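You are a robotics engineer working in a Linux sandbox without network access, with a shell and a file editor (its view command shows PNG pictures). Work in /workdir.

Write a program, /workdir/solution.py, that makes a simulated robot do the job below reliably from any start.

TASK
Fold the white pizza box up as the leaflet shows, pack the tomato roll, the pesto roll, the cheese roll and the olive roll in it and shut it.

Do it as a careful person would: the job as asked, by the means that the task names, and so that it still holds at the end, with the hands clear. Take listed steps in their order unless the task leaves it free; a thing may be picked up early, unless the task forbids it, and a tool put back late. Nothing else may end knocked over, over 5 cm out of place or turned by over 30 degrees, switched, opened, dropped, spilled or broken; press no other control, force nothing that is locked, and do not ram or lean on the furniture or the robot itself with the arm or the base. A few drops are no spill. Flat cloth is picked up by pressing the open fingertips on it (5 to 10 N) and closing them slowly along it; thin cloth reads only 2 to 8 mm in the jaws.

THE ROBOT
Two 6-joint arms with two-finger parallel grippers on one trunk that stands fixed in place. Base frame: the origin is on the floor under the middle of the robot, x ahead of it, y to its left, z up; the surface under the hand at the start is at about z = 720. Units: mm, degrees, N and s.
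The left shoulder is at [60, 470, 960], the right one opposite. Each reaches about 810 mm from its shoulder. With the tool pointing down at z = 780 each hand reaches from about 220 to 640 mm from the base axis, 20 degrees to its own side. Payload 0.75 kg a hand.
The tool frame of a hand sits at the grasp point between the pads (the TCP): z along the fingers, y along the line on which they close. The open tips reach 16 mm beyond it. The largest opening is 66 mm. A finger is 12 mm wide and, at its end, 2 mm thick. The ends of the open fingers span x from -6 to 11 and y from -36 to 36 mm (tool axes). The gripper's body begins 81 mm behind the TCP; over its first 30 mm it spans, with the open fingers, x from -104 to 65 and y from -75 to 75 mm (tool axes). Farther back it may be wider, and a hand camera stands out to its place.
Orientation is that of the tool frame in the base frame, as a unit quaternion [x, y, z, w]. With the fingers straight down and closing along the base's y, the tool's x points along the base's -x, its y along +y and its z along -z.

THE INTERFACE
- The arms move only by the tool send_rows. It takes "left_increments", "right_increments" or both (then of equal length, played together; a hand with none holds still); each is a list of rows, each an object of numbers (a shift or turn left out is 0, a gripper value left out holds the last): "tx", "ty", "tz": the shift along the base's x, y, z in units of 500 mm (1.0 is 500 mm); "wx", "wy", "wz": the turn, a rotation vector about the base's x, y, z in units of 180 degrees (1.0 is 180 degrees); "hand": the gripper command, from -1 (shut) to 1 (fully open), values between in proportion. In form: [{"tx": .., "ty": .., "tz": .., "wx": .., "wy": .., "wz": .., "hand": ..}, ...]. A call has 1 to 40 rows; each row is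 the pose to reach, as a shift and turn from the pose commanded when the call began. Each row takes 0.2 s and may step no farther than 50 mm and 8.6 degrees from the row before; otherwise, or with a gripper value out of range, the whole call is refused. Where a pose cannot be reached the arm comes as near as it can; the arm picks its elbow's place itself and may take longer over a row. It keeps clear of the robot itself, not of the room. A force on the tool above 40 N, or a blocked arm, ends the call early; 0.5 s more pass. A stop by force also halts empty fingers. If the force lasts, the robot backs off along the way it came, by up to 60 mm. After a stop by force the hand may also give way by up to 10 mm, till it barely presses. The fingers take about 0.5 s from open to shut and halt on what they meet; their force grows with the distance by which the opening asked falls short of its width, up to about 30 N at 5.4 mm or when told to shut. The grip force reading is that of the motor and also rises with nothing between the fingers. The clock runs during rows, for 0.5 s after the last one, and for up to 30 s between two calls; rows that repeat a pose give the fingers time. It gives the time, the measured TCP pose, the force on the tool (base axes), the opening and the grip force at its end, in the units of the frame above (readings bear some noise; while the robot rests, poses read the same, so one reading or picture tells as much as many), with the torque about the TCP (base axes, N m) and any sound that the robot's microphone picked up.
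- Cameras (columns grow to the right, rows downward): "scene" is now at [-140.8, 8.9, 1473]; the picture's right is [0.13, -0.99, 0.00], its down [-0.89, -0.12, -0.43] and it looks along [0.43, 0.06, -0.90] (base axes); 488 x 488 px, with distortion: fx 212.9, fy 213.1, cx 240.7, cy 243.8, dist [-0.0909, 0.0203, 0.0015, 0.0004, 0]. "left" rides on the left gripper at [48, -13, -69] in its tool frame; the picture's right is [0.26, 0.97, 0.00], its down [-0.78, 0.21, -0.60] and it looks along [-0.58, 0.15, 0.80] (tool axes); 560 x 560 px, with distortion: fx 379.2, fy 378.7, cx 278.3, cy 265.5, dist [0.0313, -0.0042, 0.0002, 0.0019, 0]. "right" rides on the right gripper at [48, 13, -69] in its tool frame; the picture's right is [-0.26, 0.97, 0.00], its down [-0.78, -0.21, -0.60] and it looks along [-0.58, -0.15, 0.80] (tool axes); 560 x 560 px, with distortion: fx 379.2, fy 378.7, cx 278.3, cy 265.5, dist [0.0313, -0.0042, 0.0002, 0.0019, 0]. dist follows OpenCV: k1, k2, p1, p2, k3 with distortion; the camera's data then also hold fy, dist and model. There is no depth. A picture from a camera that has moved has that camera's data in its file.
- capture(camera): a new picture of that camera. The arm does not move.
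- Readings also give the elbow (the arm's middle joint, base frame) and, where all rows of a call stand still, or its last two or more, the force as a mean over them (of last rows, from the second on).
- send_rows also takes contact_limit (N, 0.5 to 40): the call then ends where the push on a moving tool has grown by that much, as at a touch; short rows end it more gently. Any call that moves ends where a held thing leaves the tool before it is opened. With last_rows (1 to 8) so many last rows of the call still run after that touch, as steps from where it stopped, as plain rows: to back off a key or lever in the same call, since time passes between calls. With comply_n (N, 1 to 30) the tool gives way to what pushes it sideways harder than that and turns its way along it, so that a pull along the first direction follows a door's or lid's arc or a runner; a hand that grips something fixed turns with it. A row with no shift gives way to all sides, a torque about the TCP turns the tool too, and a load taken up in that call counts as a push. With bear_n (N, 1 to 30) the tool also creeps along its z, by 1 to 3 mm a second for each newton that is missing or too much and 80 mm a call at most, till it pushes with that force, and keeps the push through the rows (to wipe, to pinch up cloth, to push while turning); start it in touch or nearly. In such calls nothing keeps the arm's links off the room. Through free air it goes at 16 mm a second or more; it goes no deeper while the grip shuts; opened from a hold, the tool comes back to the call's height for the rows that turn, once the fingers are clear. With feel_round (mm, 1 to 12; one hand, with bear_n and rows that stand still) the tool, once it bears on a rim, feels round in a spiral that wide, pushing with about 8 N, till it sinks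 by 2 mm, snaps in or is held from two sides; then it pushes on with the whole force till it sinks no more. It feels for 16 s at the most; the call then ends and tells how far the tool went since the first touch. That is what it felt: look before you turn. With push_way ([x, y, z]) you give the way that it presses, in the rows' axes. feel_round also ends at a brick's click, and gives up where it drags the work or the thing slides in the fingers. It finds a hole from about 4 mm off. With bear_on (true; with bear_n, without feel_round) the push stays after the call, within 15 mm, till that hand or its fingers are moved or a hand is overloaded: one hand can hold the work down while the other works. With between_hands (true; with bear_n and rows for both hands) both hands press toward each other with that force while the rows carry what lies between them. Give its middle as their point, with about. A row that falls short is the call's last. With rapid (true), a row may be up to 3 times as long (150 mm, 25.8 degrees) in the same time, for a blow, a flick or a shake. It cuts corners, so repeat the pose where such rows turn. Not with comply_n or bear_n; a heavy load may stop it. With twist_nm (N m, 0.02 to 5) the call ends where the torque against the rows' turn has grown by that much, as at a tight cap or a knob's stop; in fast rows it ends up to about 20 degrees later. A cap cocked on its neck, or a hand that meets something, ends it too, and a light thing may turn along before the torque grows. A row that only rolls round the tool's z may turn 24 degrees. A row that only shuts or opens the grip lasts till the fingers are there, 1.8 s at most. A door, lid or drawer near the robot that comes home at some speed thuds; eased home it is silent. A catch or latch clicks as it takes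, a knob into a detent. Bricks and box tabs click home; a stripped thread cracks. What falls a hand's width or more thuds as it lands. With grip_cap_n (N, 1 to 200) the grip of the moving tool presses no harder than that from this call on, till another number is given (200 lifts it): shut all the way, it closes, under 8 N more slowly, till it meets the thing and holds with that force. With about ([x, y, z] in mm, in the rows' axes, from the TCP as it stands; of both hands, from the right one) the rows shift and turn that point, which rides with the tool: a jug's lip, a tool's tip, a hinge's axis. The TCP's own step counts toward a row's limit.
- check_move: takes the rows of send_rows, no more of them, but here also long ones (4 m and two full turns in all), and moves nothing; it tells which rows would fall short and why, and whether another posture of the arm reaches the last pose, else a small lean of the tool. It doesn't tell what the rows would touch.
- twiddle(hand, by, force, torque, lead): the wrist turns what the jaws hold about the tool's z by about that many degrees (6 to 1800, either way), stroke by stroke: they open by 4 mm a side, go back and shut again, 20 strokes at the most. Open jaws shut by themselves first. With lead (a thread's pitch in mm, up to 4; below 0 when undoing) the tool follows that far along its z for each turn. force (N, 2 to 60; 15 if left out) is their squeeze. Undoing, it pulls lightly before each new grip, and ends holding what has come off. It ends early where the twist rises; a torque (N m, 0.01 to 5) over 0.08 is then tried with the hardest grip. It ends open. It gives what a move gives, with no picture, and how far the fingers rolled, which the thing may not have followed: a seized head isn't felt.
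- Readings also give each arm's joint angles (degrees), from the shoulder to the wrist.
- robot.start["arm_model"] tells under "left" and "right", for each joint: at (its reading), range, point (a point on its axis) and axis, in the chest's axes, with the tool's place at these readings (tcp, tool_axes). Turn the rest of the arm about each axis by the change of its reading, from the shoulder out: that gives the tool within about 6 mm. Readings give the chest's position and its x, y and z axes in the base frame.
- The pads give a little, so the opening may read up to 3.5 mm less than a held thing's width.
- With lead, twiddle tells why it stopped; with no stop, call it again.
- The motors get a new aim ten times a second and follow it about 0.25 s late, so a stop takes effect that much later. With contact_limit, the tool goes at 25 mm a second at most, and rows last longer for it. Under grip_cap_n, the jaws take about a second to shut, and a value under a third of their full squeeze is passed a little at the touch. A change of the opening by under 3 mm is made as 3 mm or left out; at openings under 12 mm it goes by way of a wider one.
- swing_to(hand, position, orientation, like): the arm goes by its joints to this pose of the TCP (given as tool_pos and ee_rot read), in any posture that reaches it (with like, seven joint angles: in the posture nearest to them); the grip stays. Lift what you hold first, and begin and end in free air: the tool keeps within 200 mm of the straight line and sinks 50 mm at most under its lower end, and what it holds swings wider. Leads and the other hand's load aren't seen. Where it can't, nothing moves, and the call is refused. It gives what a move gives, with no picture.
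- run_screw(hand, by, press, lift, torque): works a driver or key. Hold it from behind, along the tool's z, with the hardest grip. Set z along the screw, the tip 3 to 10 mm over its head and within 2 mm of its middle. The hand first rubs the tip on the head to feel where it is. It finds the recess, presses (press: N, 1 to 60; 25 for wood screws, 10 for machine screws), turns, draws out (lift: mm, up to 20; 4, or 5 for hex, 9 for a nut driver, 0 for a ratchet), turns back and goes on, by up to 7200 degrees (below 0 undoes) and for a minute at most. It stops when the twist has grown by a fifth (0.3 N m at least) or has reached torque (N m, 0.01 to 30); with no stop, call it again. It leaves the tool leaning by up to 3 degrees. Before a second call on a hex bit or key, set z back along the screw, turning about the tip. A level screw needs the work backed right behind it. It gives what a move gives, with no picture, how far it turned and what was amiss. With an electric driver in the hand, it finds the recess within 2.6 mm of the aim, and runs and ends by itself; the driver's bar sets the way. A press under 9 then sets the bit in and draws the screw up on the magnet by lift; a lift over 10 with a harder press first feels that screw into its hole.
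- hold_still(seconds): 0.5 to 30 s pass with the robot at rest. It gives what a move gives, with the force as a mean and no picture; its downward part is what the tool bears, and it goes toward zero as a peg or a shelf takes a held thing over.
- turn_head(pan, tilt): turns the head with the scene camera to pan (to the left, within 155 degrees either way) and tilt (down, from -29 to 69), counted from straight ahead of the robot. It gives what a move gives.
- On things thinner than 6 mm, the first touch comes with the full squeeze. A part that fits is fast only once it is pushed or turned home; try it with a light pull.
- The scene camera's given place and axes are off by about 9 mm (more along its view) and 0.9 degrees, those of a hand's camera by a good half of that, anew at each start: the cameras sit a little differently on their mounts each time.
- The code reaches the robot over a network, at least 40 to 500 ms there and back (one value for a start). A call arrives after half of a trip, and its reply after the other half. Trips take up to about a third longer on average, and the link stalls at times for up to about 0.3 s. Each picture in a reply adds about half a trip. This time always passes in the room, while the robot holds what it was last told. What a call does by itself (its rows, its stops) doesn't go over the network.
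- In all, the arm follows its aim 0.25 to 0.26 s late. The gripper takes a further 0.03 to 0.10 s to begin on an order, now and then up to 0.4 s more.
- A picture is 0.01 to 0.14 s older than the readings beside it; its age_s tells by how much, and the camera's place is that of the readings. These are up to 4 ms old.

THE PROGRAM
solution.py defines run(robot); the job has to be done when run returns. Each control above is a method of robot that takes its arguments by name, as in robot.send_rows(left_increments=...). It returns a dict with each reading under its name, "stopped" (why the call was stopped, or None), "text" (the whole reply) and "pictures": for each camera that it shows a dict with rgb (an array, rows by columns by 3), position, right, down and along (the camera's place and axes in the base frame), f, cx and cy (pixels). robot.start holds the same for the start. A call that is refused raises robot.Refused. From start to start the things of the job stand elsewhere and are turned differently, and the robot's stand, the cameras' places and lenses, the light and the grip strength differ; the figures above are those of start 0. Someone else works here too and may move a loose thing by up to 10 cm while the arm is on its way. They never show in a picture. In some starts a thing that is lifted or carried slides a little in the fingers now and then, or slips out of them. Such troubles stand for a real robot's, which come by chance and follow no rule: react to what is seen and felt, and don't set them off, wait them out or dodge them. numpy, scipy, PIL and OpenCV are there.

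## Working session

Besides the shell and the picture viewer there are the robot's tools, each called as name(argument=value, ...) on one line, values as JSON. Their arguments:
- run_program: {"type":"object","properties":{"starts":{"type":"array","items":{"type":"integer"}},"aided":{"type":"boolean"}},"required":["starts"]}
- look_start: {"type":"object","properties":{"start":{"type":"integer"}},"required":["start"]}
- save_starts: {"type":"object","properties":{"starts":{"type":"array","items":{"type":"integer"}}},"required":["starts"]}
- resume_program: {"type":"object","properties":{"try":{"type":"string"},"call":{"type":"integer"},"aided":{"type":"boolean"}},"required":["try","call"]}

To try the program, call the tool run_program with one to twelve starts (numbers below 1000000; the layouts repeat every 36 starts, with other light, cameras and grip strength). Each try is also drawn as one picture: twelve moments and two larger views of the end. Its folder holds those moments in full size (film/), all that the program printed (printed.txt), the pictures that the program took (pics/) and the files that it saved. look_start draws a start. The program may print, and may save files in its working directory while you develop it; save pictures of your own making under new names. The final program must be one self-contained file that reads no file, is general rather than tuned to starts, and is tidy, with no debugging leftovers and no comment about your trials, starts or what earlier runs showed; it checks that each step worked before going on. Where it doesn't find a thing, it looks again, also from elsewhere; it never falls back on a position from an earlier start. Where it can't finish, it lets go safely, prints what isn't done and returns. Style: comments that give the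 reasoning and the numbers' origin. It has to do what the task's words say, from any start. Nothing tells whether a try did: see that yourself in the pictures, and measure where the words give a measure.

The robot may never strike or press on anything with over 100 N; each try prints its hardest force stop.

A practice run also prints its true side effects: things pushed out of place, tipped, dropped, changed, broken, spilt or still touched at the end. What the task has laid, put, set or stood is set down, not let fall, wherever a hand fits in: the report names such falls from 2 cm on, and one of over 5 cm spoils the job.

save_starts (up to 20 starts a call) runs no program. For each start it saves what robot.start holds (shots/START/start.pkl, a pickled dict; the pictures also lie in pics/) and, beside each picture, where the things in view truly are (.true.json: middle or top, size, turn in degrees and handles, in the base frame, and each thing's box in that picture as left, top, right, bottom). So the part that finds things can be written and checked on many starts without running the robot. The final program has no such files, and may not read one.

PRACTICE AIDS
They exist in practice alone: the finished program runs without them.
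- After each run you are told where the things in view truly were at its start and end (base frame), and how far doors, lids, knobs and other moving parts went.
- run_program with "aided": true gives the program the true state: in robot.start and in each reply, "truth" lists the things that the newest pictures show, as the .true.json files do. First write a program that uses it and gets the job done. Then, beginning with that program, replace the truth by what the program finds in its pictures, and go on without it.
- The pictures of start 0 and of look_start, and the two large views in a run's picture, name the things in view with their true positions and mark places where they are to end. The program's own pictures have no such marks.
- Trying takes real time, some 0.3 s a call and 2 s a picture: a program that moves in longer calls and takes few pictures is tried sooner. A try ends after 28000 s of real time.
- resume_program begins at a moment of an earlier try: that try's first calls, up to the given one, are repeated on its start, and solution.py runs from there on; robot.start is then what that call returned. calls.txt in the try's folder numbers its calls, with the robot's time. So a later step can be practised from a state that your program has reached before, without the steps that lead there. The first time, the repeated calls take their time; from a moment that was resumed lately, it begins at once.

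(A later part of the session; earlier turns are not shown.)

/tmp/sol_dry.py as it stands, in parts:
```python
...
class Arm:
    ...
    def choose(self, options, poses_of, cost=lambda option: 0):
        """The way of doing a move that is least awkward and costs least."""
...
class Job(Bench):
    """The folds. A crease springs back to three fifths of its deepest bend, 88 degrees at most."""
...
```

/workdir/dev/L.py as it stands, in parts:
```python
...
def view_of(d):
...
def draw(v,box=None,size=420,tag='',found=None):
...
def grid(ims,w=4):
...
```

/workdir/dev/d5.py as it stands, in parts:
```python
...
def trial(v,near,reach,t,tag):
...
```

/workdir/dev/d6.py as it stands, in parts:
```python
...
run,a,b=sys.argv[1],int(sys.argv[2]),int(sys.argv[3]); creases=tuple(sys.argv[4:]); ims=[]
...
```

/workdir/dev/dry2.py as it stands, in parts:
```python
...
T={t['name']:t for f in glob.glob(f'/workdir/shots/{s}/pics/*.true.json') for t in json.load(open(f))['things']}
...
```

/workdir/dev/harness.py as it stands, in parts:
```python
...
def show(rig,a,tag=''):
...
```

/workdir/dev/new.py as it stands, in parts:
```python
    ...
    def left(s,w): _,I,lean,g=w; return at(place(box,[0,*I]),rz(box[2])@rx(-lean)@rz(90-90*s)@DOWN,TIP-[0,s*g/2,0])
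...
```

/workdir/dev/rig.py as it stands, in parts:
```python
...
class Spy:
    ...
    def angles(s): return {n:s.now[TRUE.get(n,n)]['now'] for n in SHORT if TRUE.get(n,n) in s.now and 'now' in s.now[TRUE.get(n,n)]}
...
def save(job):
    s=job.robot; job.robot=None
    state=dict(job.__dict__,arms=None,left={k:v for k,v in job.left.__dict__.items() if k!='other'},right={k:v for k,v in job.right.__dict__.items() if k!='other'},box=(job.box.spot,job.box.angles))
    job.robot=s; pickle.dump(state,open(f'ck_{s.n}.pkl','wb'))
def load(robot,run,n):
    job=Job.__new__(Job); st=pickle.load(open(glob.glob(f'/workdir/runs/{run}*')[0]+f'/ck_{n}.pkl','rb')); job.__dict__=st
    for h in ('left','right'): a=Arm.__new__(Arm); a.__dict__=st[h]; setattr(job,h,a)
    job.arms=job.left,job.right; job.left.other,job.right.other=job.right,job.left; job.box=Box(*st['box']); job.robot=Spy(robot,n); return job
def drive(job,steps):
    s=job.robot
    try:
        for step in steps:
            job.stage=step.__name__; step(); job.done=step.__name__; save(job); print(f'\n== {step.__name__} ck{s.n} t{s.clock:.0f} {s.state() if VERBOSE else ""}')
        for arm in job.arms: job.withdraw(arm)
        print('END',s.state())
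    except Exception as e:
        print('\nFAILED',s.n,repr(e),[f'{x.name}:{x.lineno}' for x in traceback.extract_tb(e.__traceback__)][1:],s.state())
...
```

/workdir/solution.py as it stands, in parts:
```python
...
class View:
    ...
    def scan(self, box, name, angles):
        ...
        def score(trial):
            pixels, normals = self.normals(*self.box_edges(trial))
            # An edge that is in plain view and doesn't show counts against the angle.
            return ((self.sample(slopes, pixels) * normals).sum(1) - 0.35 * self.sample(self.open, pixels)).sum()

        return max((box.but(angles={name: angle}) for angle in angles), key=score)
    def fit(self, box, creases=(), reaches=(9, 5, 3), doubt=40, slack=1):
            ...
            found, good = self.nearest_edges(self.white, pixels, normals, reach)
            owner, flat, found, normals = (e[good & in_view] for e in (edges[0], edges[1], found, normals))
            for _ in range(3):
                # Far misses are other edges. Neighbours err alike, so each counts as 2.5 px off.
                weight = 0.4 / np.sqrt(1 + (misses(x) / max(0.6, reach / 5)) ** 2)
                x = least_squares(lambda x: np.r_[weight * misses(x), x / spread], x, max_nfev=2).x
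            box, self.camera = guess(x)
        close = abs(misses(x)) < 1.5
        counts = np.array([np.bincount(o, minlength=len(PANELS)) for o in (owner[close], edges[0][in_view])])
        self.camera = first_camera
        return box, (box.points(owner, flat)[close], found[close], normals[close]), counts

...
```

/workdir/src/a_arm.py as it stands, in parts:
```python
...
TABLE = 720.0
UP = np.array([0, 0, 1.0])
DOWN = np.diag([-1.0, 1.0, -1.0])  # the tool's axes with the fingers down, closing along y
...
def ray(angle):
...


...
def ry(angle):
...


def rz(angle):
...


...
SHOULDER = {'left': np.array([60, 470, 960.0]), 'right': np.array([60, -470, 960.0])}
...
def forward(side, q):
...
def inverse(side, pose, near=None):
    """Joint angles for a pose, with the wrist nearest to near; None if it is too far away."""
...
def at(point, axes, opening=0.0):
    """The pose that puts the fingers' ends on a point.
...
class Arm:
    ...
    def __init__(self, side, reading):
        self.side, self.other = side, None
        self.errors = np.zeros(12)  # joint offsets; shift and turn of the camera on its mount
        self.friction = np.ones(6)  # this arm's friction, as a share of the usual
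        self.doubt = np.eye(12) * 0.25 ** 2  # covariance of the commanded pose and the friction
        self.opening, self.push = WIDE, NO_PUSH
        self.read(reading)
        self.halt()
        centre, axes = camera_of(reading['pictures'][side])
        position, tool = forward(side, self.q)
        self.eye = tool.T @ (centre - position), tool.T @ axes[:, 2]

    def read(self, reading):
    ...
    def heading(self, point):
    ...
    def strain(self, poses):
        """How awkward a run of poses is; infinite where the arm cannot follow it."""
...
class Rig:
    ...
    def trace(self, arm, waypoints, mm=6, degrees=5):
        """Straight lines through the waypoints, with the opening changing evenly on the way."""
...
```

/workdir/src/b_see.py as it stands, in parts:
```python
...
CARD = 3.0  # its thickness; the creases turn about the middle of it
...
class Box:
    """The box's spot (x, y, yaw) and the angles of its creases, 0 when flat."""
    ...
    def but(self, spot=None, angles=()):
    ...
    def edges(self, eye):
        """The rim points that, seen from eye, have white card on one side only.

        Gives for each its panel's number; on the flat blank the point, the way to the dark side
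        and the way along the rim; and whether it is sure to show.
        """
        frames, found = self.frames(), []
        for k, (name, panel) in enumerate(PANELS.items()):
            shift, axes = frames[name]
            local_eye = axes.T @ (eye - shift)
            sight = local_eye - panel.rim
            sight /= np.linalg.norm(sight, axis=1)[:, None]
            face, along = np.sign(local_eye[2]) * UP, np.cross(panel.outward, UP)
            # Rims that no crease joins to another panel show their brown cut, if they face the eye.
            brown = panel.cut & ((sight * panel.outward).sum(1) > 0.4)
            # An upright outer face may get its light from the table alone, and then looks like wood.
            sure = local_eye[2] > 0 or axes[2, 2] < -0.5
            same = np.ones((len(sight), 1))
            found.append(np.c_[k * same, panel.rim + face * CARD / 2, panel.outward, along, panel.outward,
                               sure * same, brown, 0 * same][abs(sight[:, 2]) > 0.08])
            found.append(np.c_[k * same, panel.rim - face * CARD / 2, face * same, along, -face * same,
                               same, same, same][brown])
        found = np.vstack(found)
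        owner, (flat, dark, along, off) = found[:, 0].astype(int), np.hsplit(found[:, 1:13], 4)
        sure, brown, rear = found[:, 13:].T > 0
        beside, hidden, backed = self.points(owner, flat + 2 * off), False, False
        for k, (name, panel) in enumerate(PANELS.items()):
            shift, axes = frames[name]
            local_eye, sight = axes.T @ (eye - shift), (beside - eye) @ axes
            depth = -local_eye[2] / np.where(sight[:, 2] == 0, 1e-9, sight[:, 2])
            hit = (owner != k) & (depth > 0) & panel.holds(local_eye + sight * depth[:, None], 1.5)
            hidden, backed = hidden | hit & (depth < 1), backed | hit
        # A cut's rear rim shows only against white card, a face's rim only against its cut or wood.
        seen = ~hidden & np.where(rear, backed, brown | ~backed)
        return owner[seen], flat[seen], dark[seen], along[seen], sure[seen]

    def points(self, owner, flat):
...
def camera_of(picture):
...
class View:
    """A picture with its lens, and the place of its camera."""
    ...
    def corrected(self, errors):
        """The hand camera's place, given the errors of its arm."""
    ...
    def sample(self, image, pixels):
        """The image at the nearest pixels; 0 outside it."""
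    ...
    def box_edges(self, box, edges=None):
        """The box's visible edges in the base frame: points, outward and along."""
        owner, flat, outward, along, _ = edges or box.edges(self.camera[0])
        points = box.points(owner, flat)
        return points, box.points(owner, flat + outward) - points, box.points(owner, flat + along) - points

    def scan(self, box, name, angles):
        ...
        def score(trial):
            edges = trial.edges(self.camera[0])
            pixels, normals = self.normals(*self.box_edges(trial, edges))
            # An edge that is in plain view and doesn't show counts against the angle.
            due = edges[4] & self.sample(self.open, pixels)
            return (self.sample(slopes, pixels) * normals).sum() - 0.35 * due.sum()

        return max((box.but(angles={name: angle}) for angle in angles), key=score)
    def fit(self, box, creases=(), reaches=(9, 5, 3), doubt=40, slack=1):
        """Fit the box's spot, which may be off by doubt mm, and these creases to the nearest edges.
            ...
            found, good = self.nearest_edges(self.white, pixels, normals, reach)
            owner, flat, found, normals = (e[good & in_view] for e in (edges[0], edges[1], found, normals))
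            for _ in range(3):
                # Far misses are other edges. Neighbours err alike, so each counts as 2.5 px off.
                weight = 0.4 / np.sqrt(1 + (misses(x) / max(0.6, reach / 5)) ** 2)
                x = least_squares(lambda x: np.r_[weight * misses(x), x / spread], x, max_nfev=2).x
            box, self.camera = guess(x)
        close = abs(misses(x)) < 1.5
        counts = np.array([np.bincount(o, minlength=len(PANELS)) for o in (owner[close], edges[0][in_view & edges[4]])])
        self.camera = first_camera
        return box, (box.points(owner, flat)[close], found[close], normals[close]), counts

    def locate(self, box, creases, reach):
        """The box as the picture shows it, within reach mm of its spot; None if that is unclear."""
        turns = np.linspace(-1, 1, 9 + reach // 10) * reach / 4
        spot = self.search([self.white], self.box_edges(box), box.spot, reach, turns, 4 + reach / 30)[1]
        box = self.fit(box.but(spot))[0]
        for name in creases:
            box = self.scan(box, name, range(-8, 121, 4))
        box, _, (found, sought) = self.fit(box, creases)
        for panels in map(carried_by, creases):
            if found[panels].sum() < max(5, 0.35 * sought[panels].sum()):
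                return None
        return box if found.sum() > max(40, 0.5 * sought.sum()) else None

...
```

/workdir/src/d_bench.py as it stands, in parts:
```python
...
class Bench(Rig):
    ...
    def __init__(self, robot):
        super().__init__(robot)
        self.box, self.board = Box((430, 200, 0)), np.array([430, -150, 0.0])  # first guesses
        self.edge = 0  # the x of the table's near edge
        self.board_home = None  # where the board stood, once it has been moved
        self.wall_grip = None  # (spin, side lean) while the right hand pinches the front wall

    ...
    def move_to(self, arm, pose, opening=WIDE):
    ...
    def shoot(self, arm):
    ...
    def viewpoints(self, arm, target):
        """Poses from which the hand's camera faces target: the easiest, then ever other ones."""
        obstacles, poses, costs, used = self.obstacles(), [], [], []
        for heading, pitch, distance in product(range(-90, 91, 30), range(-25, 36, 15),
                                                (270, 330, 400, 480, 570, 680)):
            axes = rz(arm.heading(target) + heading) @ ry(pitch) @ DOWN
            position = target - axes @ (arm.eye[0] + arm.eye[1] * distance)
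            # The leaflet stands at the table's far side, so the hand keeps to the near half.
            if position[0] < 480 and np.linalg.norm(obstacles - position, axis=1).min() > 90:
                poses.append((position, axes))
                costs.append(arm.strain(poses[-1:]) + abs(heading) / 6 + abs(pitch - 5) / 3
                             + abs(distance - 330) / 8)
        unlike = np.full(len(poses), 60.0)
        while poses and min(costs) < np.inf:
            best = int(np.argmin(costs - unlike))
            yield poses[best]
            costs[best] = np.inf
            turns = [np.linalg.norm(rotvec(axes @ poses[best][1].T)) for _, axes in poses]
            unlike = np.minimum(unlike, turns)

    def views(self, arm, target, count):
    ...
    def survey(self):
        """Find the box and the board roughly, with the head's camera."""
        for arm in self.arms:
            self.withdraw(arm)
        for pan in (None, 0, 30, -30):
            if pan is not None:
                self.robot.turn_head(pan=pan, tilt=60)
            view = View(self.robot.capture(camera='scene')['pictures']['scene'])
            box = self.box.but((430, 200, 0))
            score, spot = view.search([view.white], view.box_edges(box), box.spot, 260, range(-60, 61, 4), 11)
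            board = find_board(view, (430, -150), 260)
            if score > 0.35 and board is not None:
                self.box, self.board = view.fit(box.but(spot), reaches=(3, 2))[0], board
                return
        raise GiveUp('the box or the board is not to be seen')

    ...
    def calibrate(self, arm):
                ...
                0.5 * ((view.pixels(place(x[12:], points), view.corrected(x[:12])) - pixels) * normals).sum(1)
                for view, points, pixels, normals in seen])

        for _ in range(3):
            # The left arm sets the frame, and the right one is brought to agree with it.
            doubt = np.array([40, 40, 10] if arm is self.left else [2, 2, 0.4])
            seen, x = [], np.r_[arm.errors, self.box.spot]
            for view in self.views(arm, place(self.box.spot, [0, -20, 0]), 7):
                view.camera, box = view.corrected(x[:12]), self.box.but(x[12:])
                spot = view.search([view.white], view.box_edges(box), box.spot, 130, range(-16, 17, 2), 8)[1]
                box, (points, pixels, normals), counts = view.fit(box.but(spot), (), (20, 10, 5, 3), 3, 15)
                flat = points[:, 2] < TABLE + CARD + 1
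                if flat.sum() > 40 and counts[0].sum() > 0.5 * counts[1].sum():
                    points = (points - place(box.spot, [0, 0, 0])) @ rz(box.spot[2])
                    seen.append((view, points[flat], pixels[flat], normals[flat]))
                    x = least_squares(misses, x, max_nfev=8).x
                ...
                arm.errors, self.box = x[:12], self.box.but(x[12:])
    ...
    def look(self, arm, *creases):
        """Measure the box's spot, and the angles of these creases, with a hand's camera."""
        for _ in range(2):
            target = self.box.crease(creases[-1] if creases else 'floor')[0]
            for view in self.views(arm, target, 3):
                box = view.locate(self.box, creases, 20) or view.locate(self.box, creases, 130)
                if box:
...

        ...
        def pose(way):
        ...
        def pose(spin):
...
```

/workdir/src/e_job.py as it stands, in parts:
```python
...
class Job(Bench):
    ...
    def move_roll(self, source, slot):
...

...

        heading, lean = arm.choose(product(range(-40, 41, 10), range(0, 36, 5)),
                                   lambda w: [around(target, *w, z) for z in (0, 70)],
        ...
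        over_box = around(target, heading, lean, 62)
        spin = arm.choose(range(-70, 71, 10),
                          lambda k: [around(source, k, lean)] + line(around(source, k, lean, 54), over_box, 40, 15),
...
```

```bash
cd /workdir && python3 - <<'E'
s=open('src/b_see.py').read()
s=s.replace('''            found.append(np.c_[k * same, panel.rim + face * CARD / 2, panel.outward, along, panel.outward,
                               sure * same, brown, 0 * same][abs(sight[:, 2]) > 0.08])''','''            found.append(np.c_[k * same, panel.rim + face * CARD / 2, panel.outward - np.outer(brown, face), along,
                               panel.outward, sure * same, brown, 0 * same][brown | (abs(sight[:, 2]) > 0.08)])''')
s=s.replace('''    def locate(self, box, creases, reach):''','''    def vagueness(self, box, creases):
        """How far off a fit to this view would leave the spot and the creases, in mm and degrees."""
        owner, flat, *_, sure = edges = box.edges(self.camera[0])
        pixels, normals = self.normals(*self.box_edges(box, edges))
        trials = ([box.but(box.spot + step) for step in np.eye(3)]
                  + [box.but(angles={name: box.angles[name] + 1}) for name in creases])
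        # Raised flaps stand less surely than what lies on the table.
        weight = np.where(box.points(owner, flat)[:, 2] < TABLE + 8, 0.4, 0.2) * sure * self.sample(self.open, pixels)
        j = weight * [((self.pixels(trial.points(owner, flat)) - pixels) * normals).sum(1) for trial in trials]
        return np.sqrt(np.trace(np.linalg.inv(j @ j.T + 0.01 * np.eye(len(j)))))

    def locate(self, box, creases, reach):''')
s=s.replace("found.sum() > max(40, 0.5 * sought.sum())","found.sum() > max(40, 0.6 * sought.sum())")
open('src/b_see.py','w').write(s)
s=open('src/d_bench.py').read()
s=s.replace('''        for _ in range(2):
            target = self.box.crease(creases[-1] if creases else 'floor')[0]
            for view in self.views(arm, target, 3):
                box = view''','''        def vagueness(pose):
            arm.lens.camera = pose[0] + pose[1] @ arm.mount[0], pose[1] @ arm.mount[1]
            return arm.lens.vagueness(self.box, creases)

        for _ in range(2):
            middle, crease = (self.box.crease(name)[0] for name in ('floor', (('floor',) + creases)[-1]))
            poses = list(islice(self.viewpoints(arm, 0.3 * middle + 0.7 * crease), 12))
            # The easier viewpoints come first, and get a start of 8 % each.
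            for k in np.argsort([vagueness(pose) * 1.08 ** k for k, pose in enumerate(poses)])[:3]:
                self.move_to(arm, poses[k])
                view = self.shoot(arm)
                box = view''')
s=s.replace("axes @ (arm.eye[0] + arm.eye[1] * distance)","axes @ (arm.mount[0] + arm.mount[1][:, 2] * distance)")
s=s.replace('''        self.wall_grip = None  # (spin''','''        for arm in self.arms:
            arm.lens = View(robot.start['pictures'][arm.side], arm)  # to foresee what it would show
        self.wall_grip = None  # (spin''')
s=s.replace('''                view.camera, box = view.corrected(x[:12]), self.box.but(x[12:])
''','''                arm.lens.open |= view.open  # only the fingers are dark in every picture
                view.camera, box = view.corrected(x[:12]), self.box.but(x[12:])
''')
open('src/d_bench.py','w').write(s)
s=open('src/a_arm.py').read()
s=s.replace("self.eye = tool.T @ (centre - position), tool.T @ axes[:, 2]","self.mount = tool.T @ (centre - position), tool.T @ axes  # of its camera")
open('src/a_arm.py','w').write(s)
s=open('dev/rig.py').read()
s=s.replace("""left={k:v for k,v in job.left.__dict__.items() if k!='other'},right={k:v for k,v in job.right.__dict__.items() if k!='other'}""","""**{a.side:dict({k:v for k,v in a.__dict__.items() if k!='other'},lens={k:v for k,v in a.lens.__dict__.items() if k in('lens','open')}) for a in job.arms}""")
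s=s.replace("""a.__dict__=st[h]; setattr(job,h,a)
""","""a.__dict__=st[h]; setattr(job,h,a)
    for h in ('left','right'):
        a=st[h]; v=View.__new__(View)
        if hasattr(a,'lens'): v.__dict__=a.lens
        else:
            V=[d for d in pickle.load(open(glob.glob(f'/workdir/runs/064_start{run.split("start")[1]}')[0]+'/views.pkl','rb')) if d['side']==h][:7]; v=View(V[0]['pic'],a)
            for d in V: v.open|=View(d['pic'],a).open
            c,ax=camera_of(V[0]['pic']); p,t=forward(h,V[0]['q']); a.mount=t.T@(c-p),t.T@ax
        a.lens=v
""")
open('dev/rig.py','w').write(s)
E
python3 dev/d6.py 075:111 260 282 'near side' | grep look; sed -n 20,45p dev/dry2.py; python3 - <<'E'
exec(open('/workdir/dev/L.py').read())
import pickle
class R: start=pickle.load(open('/workdir/shots/3/start.pkl','rb'))
j=Job(R()); arm=j.right; j.left.q=inverse('left',(SHOULDER['left']+[280,0,60],DOWN))
def around(point, heading, lean, height=0):
    axes = rz(arm.heading(point) + heading) @ ry(-lean) @ DOWN
    sink = 8.5 - 6 * ray(lean)[1]
    return at(point + (12 + height) * UP + axes[:, 2] * sink / ray(lean)[0], axes)
for src in ([255,-234,732],[235,-234,732]):
  for lean in range(0,36,5): print(lean,[int(min(99,arm.strain([around(np.array(src,float),k,lean)]))) for k in range(-150,151,15)])
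E
```

```text
266 ['look', 'views'] [-10.1  -3.    0.1] [(85, 85.0, 53, 48)] 150 191
268 ['look', 'views'] [-3.6 -5.   0.5] [(80, 85.0, 43, 54)] 81 113
270 ['look', 'views'] [-8.7 -3.9  0.4] [(83, 85.0, 52, 47)] 167 209
276 ['look', 'views'] None [(86, 85.0, 2, 47)] 72 227
278 ['look', 'views'] [-8.2 -3.2  0.1] [(114, 85.0, 23, 54)] 144 189
280 ['look', 'views'] None [(89, 85.0, 20, 46)] 72 226
    if creases and self.box.angles[creases[0]]<1: self.expect(creases[0],15)
Bench.look=look
Bench.shoot=lambda self,arm:None
Bench.hover=lambda self,arm,pose_of,opening:self.move_to(arm,pose_of(),opening)
def lab(self): self.move_to(self.right,next(self.viewpoints(self.right,place(self.board,[0,0,12]))))
Bench.look_at_board=lab
def find_rolls(view,middle,reach): return [('tomato',middle)] if reach==60 else []
Job.packed_rolls=lambda self:(self.look(self.right),list(PACKED))[1]
def nxt(self): self.look_at_board(); return place(self.board,[45*(-1)**len(PACKED),45*(-1)**(len(PACKED)//2),12])
Job.next_roll=nxt
_mr=Job.move_roll
def mr(self,source,slot): Arm.gap=property(lambda a:47,lambda a,v:0); _mr(self,source,slot); del Arm.gap; PACKED.append(slot)
Job.move_roll=mr
_sf=Job.seat_front
def sf(self,w): _sf(self,w); self.clicks=2
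Job.seat_front=sf
m=Mock(st); run(m); print('DRY OK',m.n,'calls',round(m.t),'s')
0 [99, 99, 99, 99, 99, 99, 99, 99, 99, 99, 99, 99, 99, 99, 99, 99, 99, 99, 99, 99, 99]
5 [99, 99, 99, 99, 99, 99, 99, 99, 99, 99, 99, 99, 99, 99, 99, 99, 99, 99, 99, 99, 99]
10 [99, 99, 99, 99, 99, 99, 99, 99, 99, 99, 99, 99, 99, 99, 99, 99, 99, 99, 99, 99, 99]
15 [99, 99, 99, 99, 99, 99, 99, 99, 99, 99, 99, 99, 99, 99, 99, 99, 49, 99, 99, 99, 99]
20 [99, 99, 99, 99, 99, 99, 99, 99, 99, 99, 99, 99, 99, 99, 99, 48, 32, 41, 46, 49, 47]
25 [99, 99, 99, 99, 99, 99, 99, 99, 99, 99, 99, 99, 99, 99, 99, 41, 16, 23, 28, 29, 28]
30 [99, 99, 99, 99, 99, 99, 99, 99, 99, 99, 99, 99, 99, 99, 99, 34, 10, 11, 12, 13, 15]
35 [99, 99, 99, 99, 99, 99, 99, 99, 99, 99, 99, 99, 99, 99, 99, 27, 11, 12, 13, 14, 15]
0 [99, 99, 99, 99, 99, 99, 99, 99, 99, 99, 99, 99, 99, 99, 99, 99, 99, 99, 99, 99, 99]
5 [99, 99, 99, 99, 99, 99, 99, 99, 99, 99, 99, 99, 99, 99, 99, 99, 99, 99, 99, 99, 99]
10 [99, 99, 99, 99, 99, 99, 99, 99, 99, 99, 99, 99, 99, 99, 99, 99, 99, 99, 99, 99, 99]
15 [99, 99, 99, 99, 99, 99, 99, 99, 99, 99, 99, 99, 99, 99, 99, 99, 99, 99, 99, 99, 99]
20 [99, 99, 99, 99, 99, 99, 99, 99, 99, 99, 99, 99, 99, 99, 99, 99, 55, 99, 99, 99, 99]
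25 [99, 99, 99, 99, 99, 99, 99, 99, 99, 99, 99, 99, 99, 99, 99, 99, 47, 47, 50, 51, 51]
30 [99, 99, 99, 99, 99, 99, 99, 99, 99, 99, 99, 99, 99, 99, 99, 99, 42, 33, 35, 36, 36]
35 [99, 99, 99, 99, 99, 99, 99, 99, 99, 99, 99, 99, 99, 99, 99, 61, 41, 26, 19, 20, 31]
```

```bash
cd /workdir && python3 - <<'E'
exec(open('/workdir/dev/L.py').read())
V={d['n']:d for d in views('075:111')}; ims=[]
for n in (268,278):
    d=V[n]; v=view_of(d); box=Box([451.5,230,-1.7],d['angles'])
    box=v.fit(box)[0]; print(box.spot)
    slopes=v.slopes(v.white,2.5); o=[]
    for a in range(60,121,4):
        t=box.but(angles={'near side':a}); e=t.edges(v.camera[0]); p,nn=v.normals(*v.box_edges(t,e)); o.append((a,round((v.sample(slopes,p)*nn).sum()),int((e[4]&v.sample(v.open,p)).sum())))
    print(o)
    ims.append(draw(v,box.but(angles={'near side':85}),600,n))
grid(ims,2)
E
```

```text
[451.9 235.1  -1.8]
[(60, 30, 98), (64, 27, 112), (68, 18, 112), (72, 10, 110), (76, 24, 102), (80, 54, 90), (84, 81, 147), (88, 60, 142), (92, 41, 143), (96, 64, 144), (100, 68, 144), (104, 73, 145), (108, 75, 145), (112, 73, 145), (116, 71, 144), (120, 72, 143)]
[450.3 231.9  -1.9]
[(60, 76, 153), (64, 75, 152), (68, 73, 159), (72, 65, 159), (76, 55, 157), (80, 71, 151), (84, 128, 136), (88, 134, 193), (92, 120, 187), (96, 153, 188), (100, 159, 189), (104, 162, 189), (108, 167, 190), (112, 170, 190), (116, 168, 190), (120, 165, 190)]
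```

View /workdir/v/a.png

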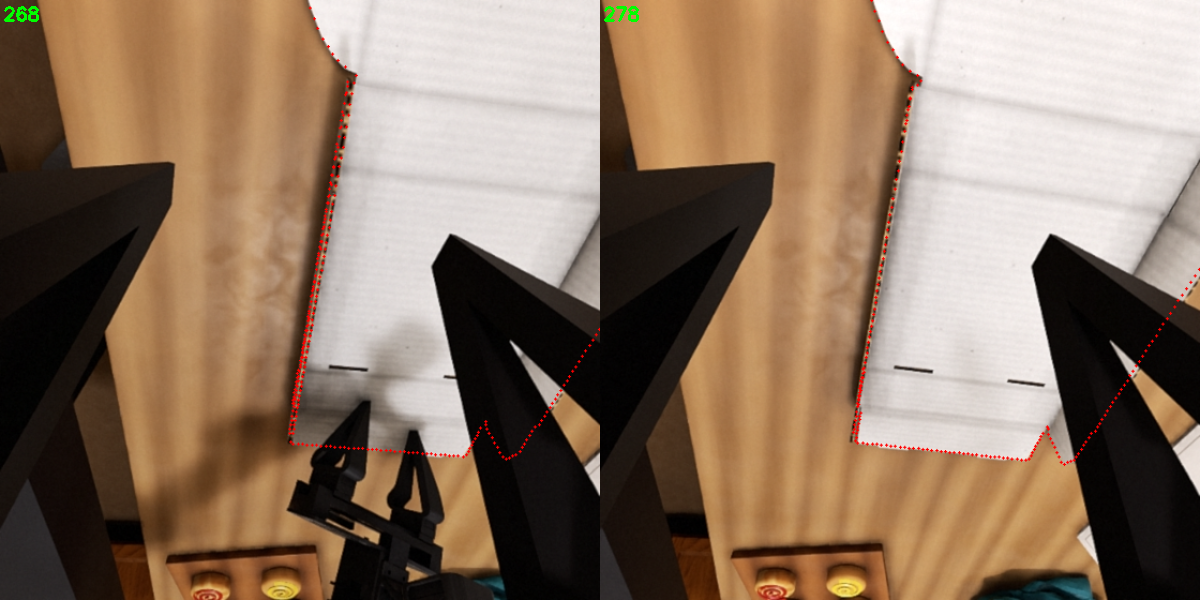

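```bash
cd /workdir && python3 - <<'E'
s=open('src/b_see.py').read()
s=s.replace('''        Gives for each its panel's number; on the flat blank the point, the way to the dark side
        and the way along the rim; and whether it is sure to show.
''','''        Gives for each its panel's number and, on the flat blank, the point, the way to the dark
        side and the way along the rim.
''')
a=s.index("            # An upright outer face may get"); b=s.index("        beside, hidden, backed")
s=s[:a]+'''            # An upright outer face may get its light from the table alone, and then looks like wood.
            white = (local_eye[2] > 0 or axes[2, 2] < -0.5) & (brown | (abs(sight[:, 2]) > 0.08))
            same = np.ones((len(sight), 1))
            found += [np.c_[k * same, panel.rim + face * CARD / 2, panel.outward - np.outer(brown, face),
                            along, panel.outward, brown, 0 * same][white],
                      np.c_[k * same, panel.rim - face * CARD / 2, face * same,
                            along, -face * same, brown, same][brown]]
        found = np.vstack(found)
        owner, (flat, dark, along, off) = found[:, 0].astype(int), np.hsplit(found[:, 1:13], 4)
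        brown, rear = found[:, 13:].T > 0
'''+s[b:]
s=s.replace("along[seen], sure[seen]","along[seen]").replace("owner, flat, outward, along, _ = edges or","owner, flat, outward, along = edges or")
s=s.replace('''            edges = trial.edges(self.camera[0])
            pixels, normals = self.normals(*self.box_edges(trial, edges))
            # An edge that is in plain view and doesn't show counts against the angle.
            due = edges[4] & self.sample(self.open, pixels)
            return (self.sample(slopes, pixels) * normals).sum() - 0.35 * due.sum()
''','''            pixels, normals = self.normals(*self.box_edges(trial))
            # An edge that is in plain view and doesn't show counts against the angle.
            return (self.sample(slopes, pixels) * normals).sum() - 0.35 * self.sample(self.open, pixels).sum()
''')
s=s.replace("edges[0][in_view & edges[4]]","edges[0][in_view]").replace("owner, flat, *_, sure = edges =","owner, flat, *_ = edges =").replace(" * sure * self.sample"," * self.sample")
s=s.replace("max(5, 0.35 * sought[panels].sum())","max(5, 0.5 * sought[panels].sum())")
open('src/b_see.py','w').write(s)
s=open('src/e_job.py').read()
s=s.replace('''        heading, lean = arm.choose(product(range(-40, 41, 10), range(0, 36, 5)),''','''        # The hand keeps its lean on the way, so that the roll stays level.
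        spins = range(-150, 151, 10)
        leans = [lean for lean in range(0, 36, 5) if min(arm.strain([around(source, k, lean)]) for k in spins) < 45]
        heading, lean = arm.choose(product(range(-40, 41, 10), leans or [35]),''')
s=s.replace("spin = arm.choose(range(-70, 71, 10),","spin = arm.choose(spins,")
open('src/e_job.py','w').write(s)
E
python3 dev/d6.py 075:111 260 282 'near side' | grep look;  python3 dev/d6.py 075:111 148 152 'far side' | grep look; cat src/*.py dev/rig.py > /tmp/sol_dry.py; for k in 3 20; do SOL=/tmp/sol_dry.py python3 dev/dry2.py $k | grep -E "FAILED|WARN|DRY"; done; dev/mk start_inner_wall 064_start111 37
```

```text
266 ['look', 'views'] [-10.2  -3.    0.1] [(85, 85.0, 44, 48)] 141 191
268 ['look', 'views'] [-3.6 -5.   0.5] [(80, 85.0, 43, 54)] 81 113
270 ['look', 'views'] [-8.8 -3.8  0.3] [(83, 85.0, 47, 47)] 162 209
276 ['look', 'views'] [-10.3  -3.2  -0. ] [(85, 85.0, 48, 52)] 154 183
278 ['look', 'views'] [-8.5 -2.5  0.1] [(85, 85.0, 49, 54)] 171 192
280 ['look', 'views'] [-10.6  -6.9   0.2] [(84, 85.0, 47, 48)] 170 213
150 ['look', 'views'] [-8.5 -7.3 -0.1] [(88, 84.1, 42, 42)] 50 50
DRY OK 384 calls 811 s
DRY OK 414 calls 866 s
```

resume_program(try="064_start111", call=37, aided=true)

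```text
start 111: the program ran to its end; ended at 525 s after 245 calls; force stops 5, the hardest at 40 N; side effects: none; picture: runs/076_start111/film.png
truly, at the start (base frame, mm): white pizza box middle [356.0, 199.0, 721.0], turned -27.0 degrees; tomato roll middle [274.0, -241.0, 742.0], turned 101.0 degrees; white pizza box inside top [357.0, 200.0, 723.0], turned -27.0 degrees; pesto roll middle [292.0, -329.0, 742.0], turned -179.0 degrees; cheese roll middle [368.0, -223.0, 742.0], turned -99.0 degrees; olive roll middle [386.0, -311.0, 742.0], turned -19.0 degrees; white pizza box right front ear middle [412.0, 35.0, 721.0], turned to -0.0 degrees (shut 90.0, open 0.0); white pizza box wall top middle [288.0, 67.0, 721.0], turned to -0.0 degrees (shut 90.0, open 0.0); white pizza box inner wall middle [275.0, 42.0, 721.0], turned to -0.0 degrees (shut 90.0, open 0.0); serving board middle [330.0, -276.0, 726.0], turned 101.0 degrees; white pizza box front wall middle [301.0, 93.0, 721.0], turned to -0.0 degrees (shut 90.0, open 0.0); white pizza box right side middle [467.0, 142.0, 721.0], turned to 0.0 degrees (shut 90.0, open 0.0); teal gym shorts middle [659.0, -324.0, 754.0], its own corners (two of the hem, then the upper outer ends) [[613.0, -314.0, 721.0], [622.0, -443.0, 721.0], [726.0, -442.0, 725.0], [752.0, -294.0, 722.0]], the middle of its top edge [679.0, -400.0, 721.0], 18% lying open; white pizza box left side middle [245.0, 256.0, 721.0], turned to 0.0 degrees (shut 90.0, open 0.0); white pizza box right back ear middle [521.0, 248.0, 721.0], turned to 0.0 degrees (shut 90.0, open 0.0); white pizza box back wall middle [411.0, 305.0, 721.0], turned to -0.0 degrees (shut 90.0, open 0.0)
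truly, at the end (base frame, mm): white pizza box middle [460.0, 240.0, 722.0], turned 0.0 degrees; tomato roll middle [274.0, -241.0, 742.0], turned 101.0 degrees; white pizza box inside top [460.0, 242.0, 723.0], turned 0.0 degrees; pesto roll middle [292.0, -329.0, 742.0], turned -179.0 degrees; cheese roll middle [368.0, -223.0, 742.0], turned -99.0 degrees; olive roll middle [386.0, -311.0, 742.0], turned -19.0 degrees; white pizza box left side middle [336.0, 241.0, 722.0], turned to 0.0 degrees (shut 90.0, open 0.0); white pizza box left back ear middle [337.0, 360.0, 722.0], turned to 0.1 degrees (shut 90.0, open 0.0); white pizza box left front ear middle [335.0, 121.0, 722.0], turned to 0.0 degrees (shut 90.0, open 0.0); white pizza box back wall middle [461.0, 360.0, 721.0], turned to -0.0 degrees (shut 90.0, open 0.0); white pizza box left lid wing middle [347.0, 479.0, 722.0], turned to 0.0 degrees (shut 90.0, open 0.0); white pizza box front wall middle [459.0, 120.0, 722.0], turned to 0.1 degrees (shut 90.0, open 0.0); white pizza box wall top middle [459.0, 92.0, 722.0], turned to 0.3 degrees (shut 90.0, open 0.0); white pizza box lid middle [462.0, 474.0, 721.0], turned to -0.0 degrees (shut 90.0, open 0.0); white pizza box right side middle [561.0, 239.0, 747.0], turned to 86.0 degrees (shut 90.0, open 0.0); serving board middle [330.0, -276.0, 726.0], turned 101.0 degrees
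truly, parts that move: white pizza box right front ear turns from 90 (shut) to 0 (open) degrees: -0 at the start, -33.4 to -0 on the way, -15.3 at the end; white pizza box wall top turns from 90 (shut) to 0 (open) degrees: -0 at the start, -0 to 0.3 on the way, 0.3 at the end; white pizza box inner wall turns from 90 (shut) to 0 (open) degrees: -0 at the start, -0 to -0 on the way, -0 at the end; white pizza box front wall turns from 90 (shut) to 0 (open) degrees: -0 at the start, -0 to 0.8 on the way, 0.1 at the end; white pizza box right side turns from 90 (shut) to 0 (open) degrees: 0 at the start, 0 to 149.5 on the way, 86 at the end; white pizza box left side turns from 90 (shut) to 0 (open) degrees: 0 at the start, 0 to 6.6 on the way, 0 at the end; white pizza box right back ear turns from 90 (shut) to 0 (open) degrees: 0 at the start, -33.9 to 0 on the way, -15.7 at the end; white pizza box back wall turns from 90 (shut) to 0 (open) degrees: -0 at the start, -0 to 0.1 on the way, -0 at the end
 39lookl [-10  -5   0]; drag_box(F20) 50lookl [-10  -5  -1]; nip(F33 max6) 66lookl [-10  -6   0] FS2/2; drag_box(F20) 77lookl [-10  -5   0]; nip(F37 max30) 93lookl [-10  -6   0] FS11/11; drag_box(F19) 104lookl [-10  -5   0]; sweep(F29 max150) 120lookl [-10  -5   0] FS89/89;  ! 121 ['withdraw', 'rise']  ['right hand out of reach, approached as far as the arm can: r']
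  ! 122 ['move_to', 'travel']  ['right hand out of reach, approached as far as the arm can: r']
  ! 123 ['withdraw', 'rise'] stopped in row 2 (right hand): the force on the tool passed  ['right hand out of reach, approached as far as the arm can: r']
  ! 124 ['move_to', 'travel'] stopped in row 4 (right hand): the force on the tool passed  []
 carry_by_side(F23) 133lookl [-10  -8   0];  ! 144 ['fold', 'nip']  ['left hand out of reach, approached as far as the arm can: ro']
  ! 146 ['fold', 'nip'] stopped in row 5 (left hand): the force on the tool passed i []
 nip(F27 max6) 149lookl [-10  -5   0] NS-0/0;  ! 160 ['fold', 'nip']  ['left hand out of reach, approached as far as the arm can: ro']
  ! 162 ['fold', 'nip'] stopped in row 5 (left hand): the force on the tool passed i []
 nip(F30 max7) 165lookl [-10  -5   0] NS0/0; carry_by_side(F29) 176lookl [-10  -5   0]; nip(F27 max6) 192lookl [-11  -4   0] NS1/0; nip(F30 max6) 208lookl [-11  -4   0] NS0/0;  ! 219 ['fold', 'nip']  ['left hand out of reach, approached as far as the arm can: ro']
  ! 221 ['fold', 'nip'] stopped in row 4 (left hand): the force on the tool passed i []
 nip(F31 max5) 224lookl [-10  -5   0] NS0/1; carry_by_side(F29) 234lookl [-10  -4   0]; nip(F28 max6) 250lookl [-11  -4   0] NS-0/0;  ! 261 ['fold', 'nip']  ['left hand out of reach, approached as far as the arm can: ro']
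 nip(F26 max6) 266lookl [-10  -4   0] NS-1/0; nip(F33 max6) 282lookl [-10  -5   0] NS-1/0;
FAILED 282 GiveUp('the near side does not stay folded') ['raise_sides:1337', 'fold:1198'] [460.0, 240.0] y0 FS86
```

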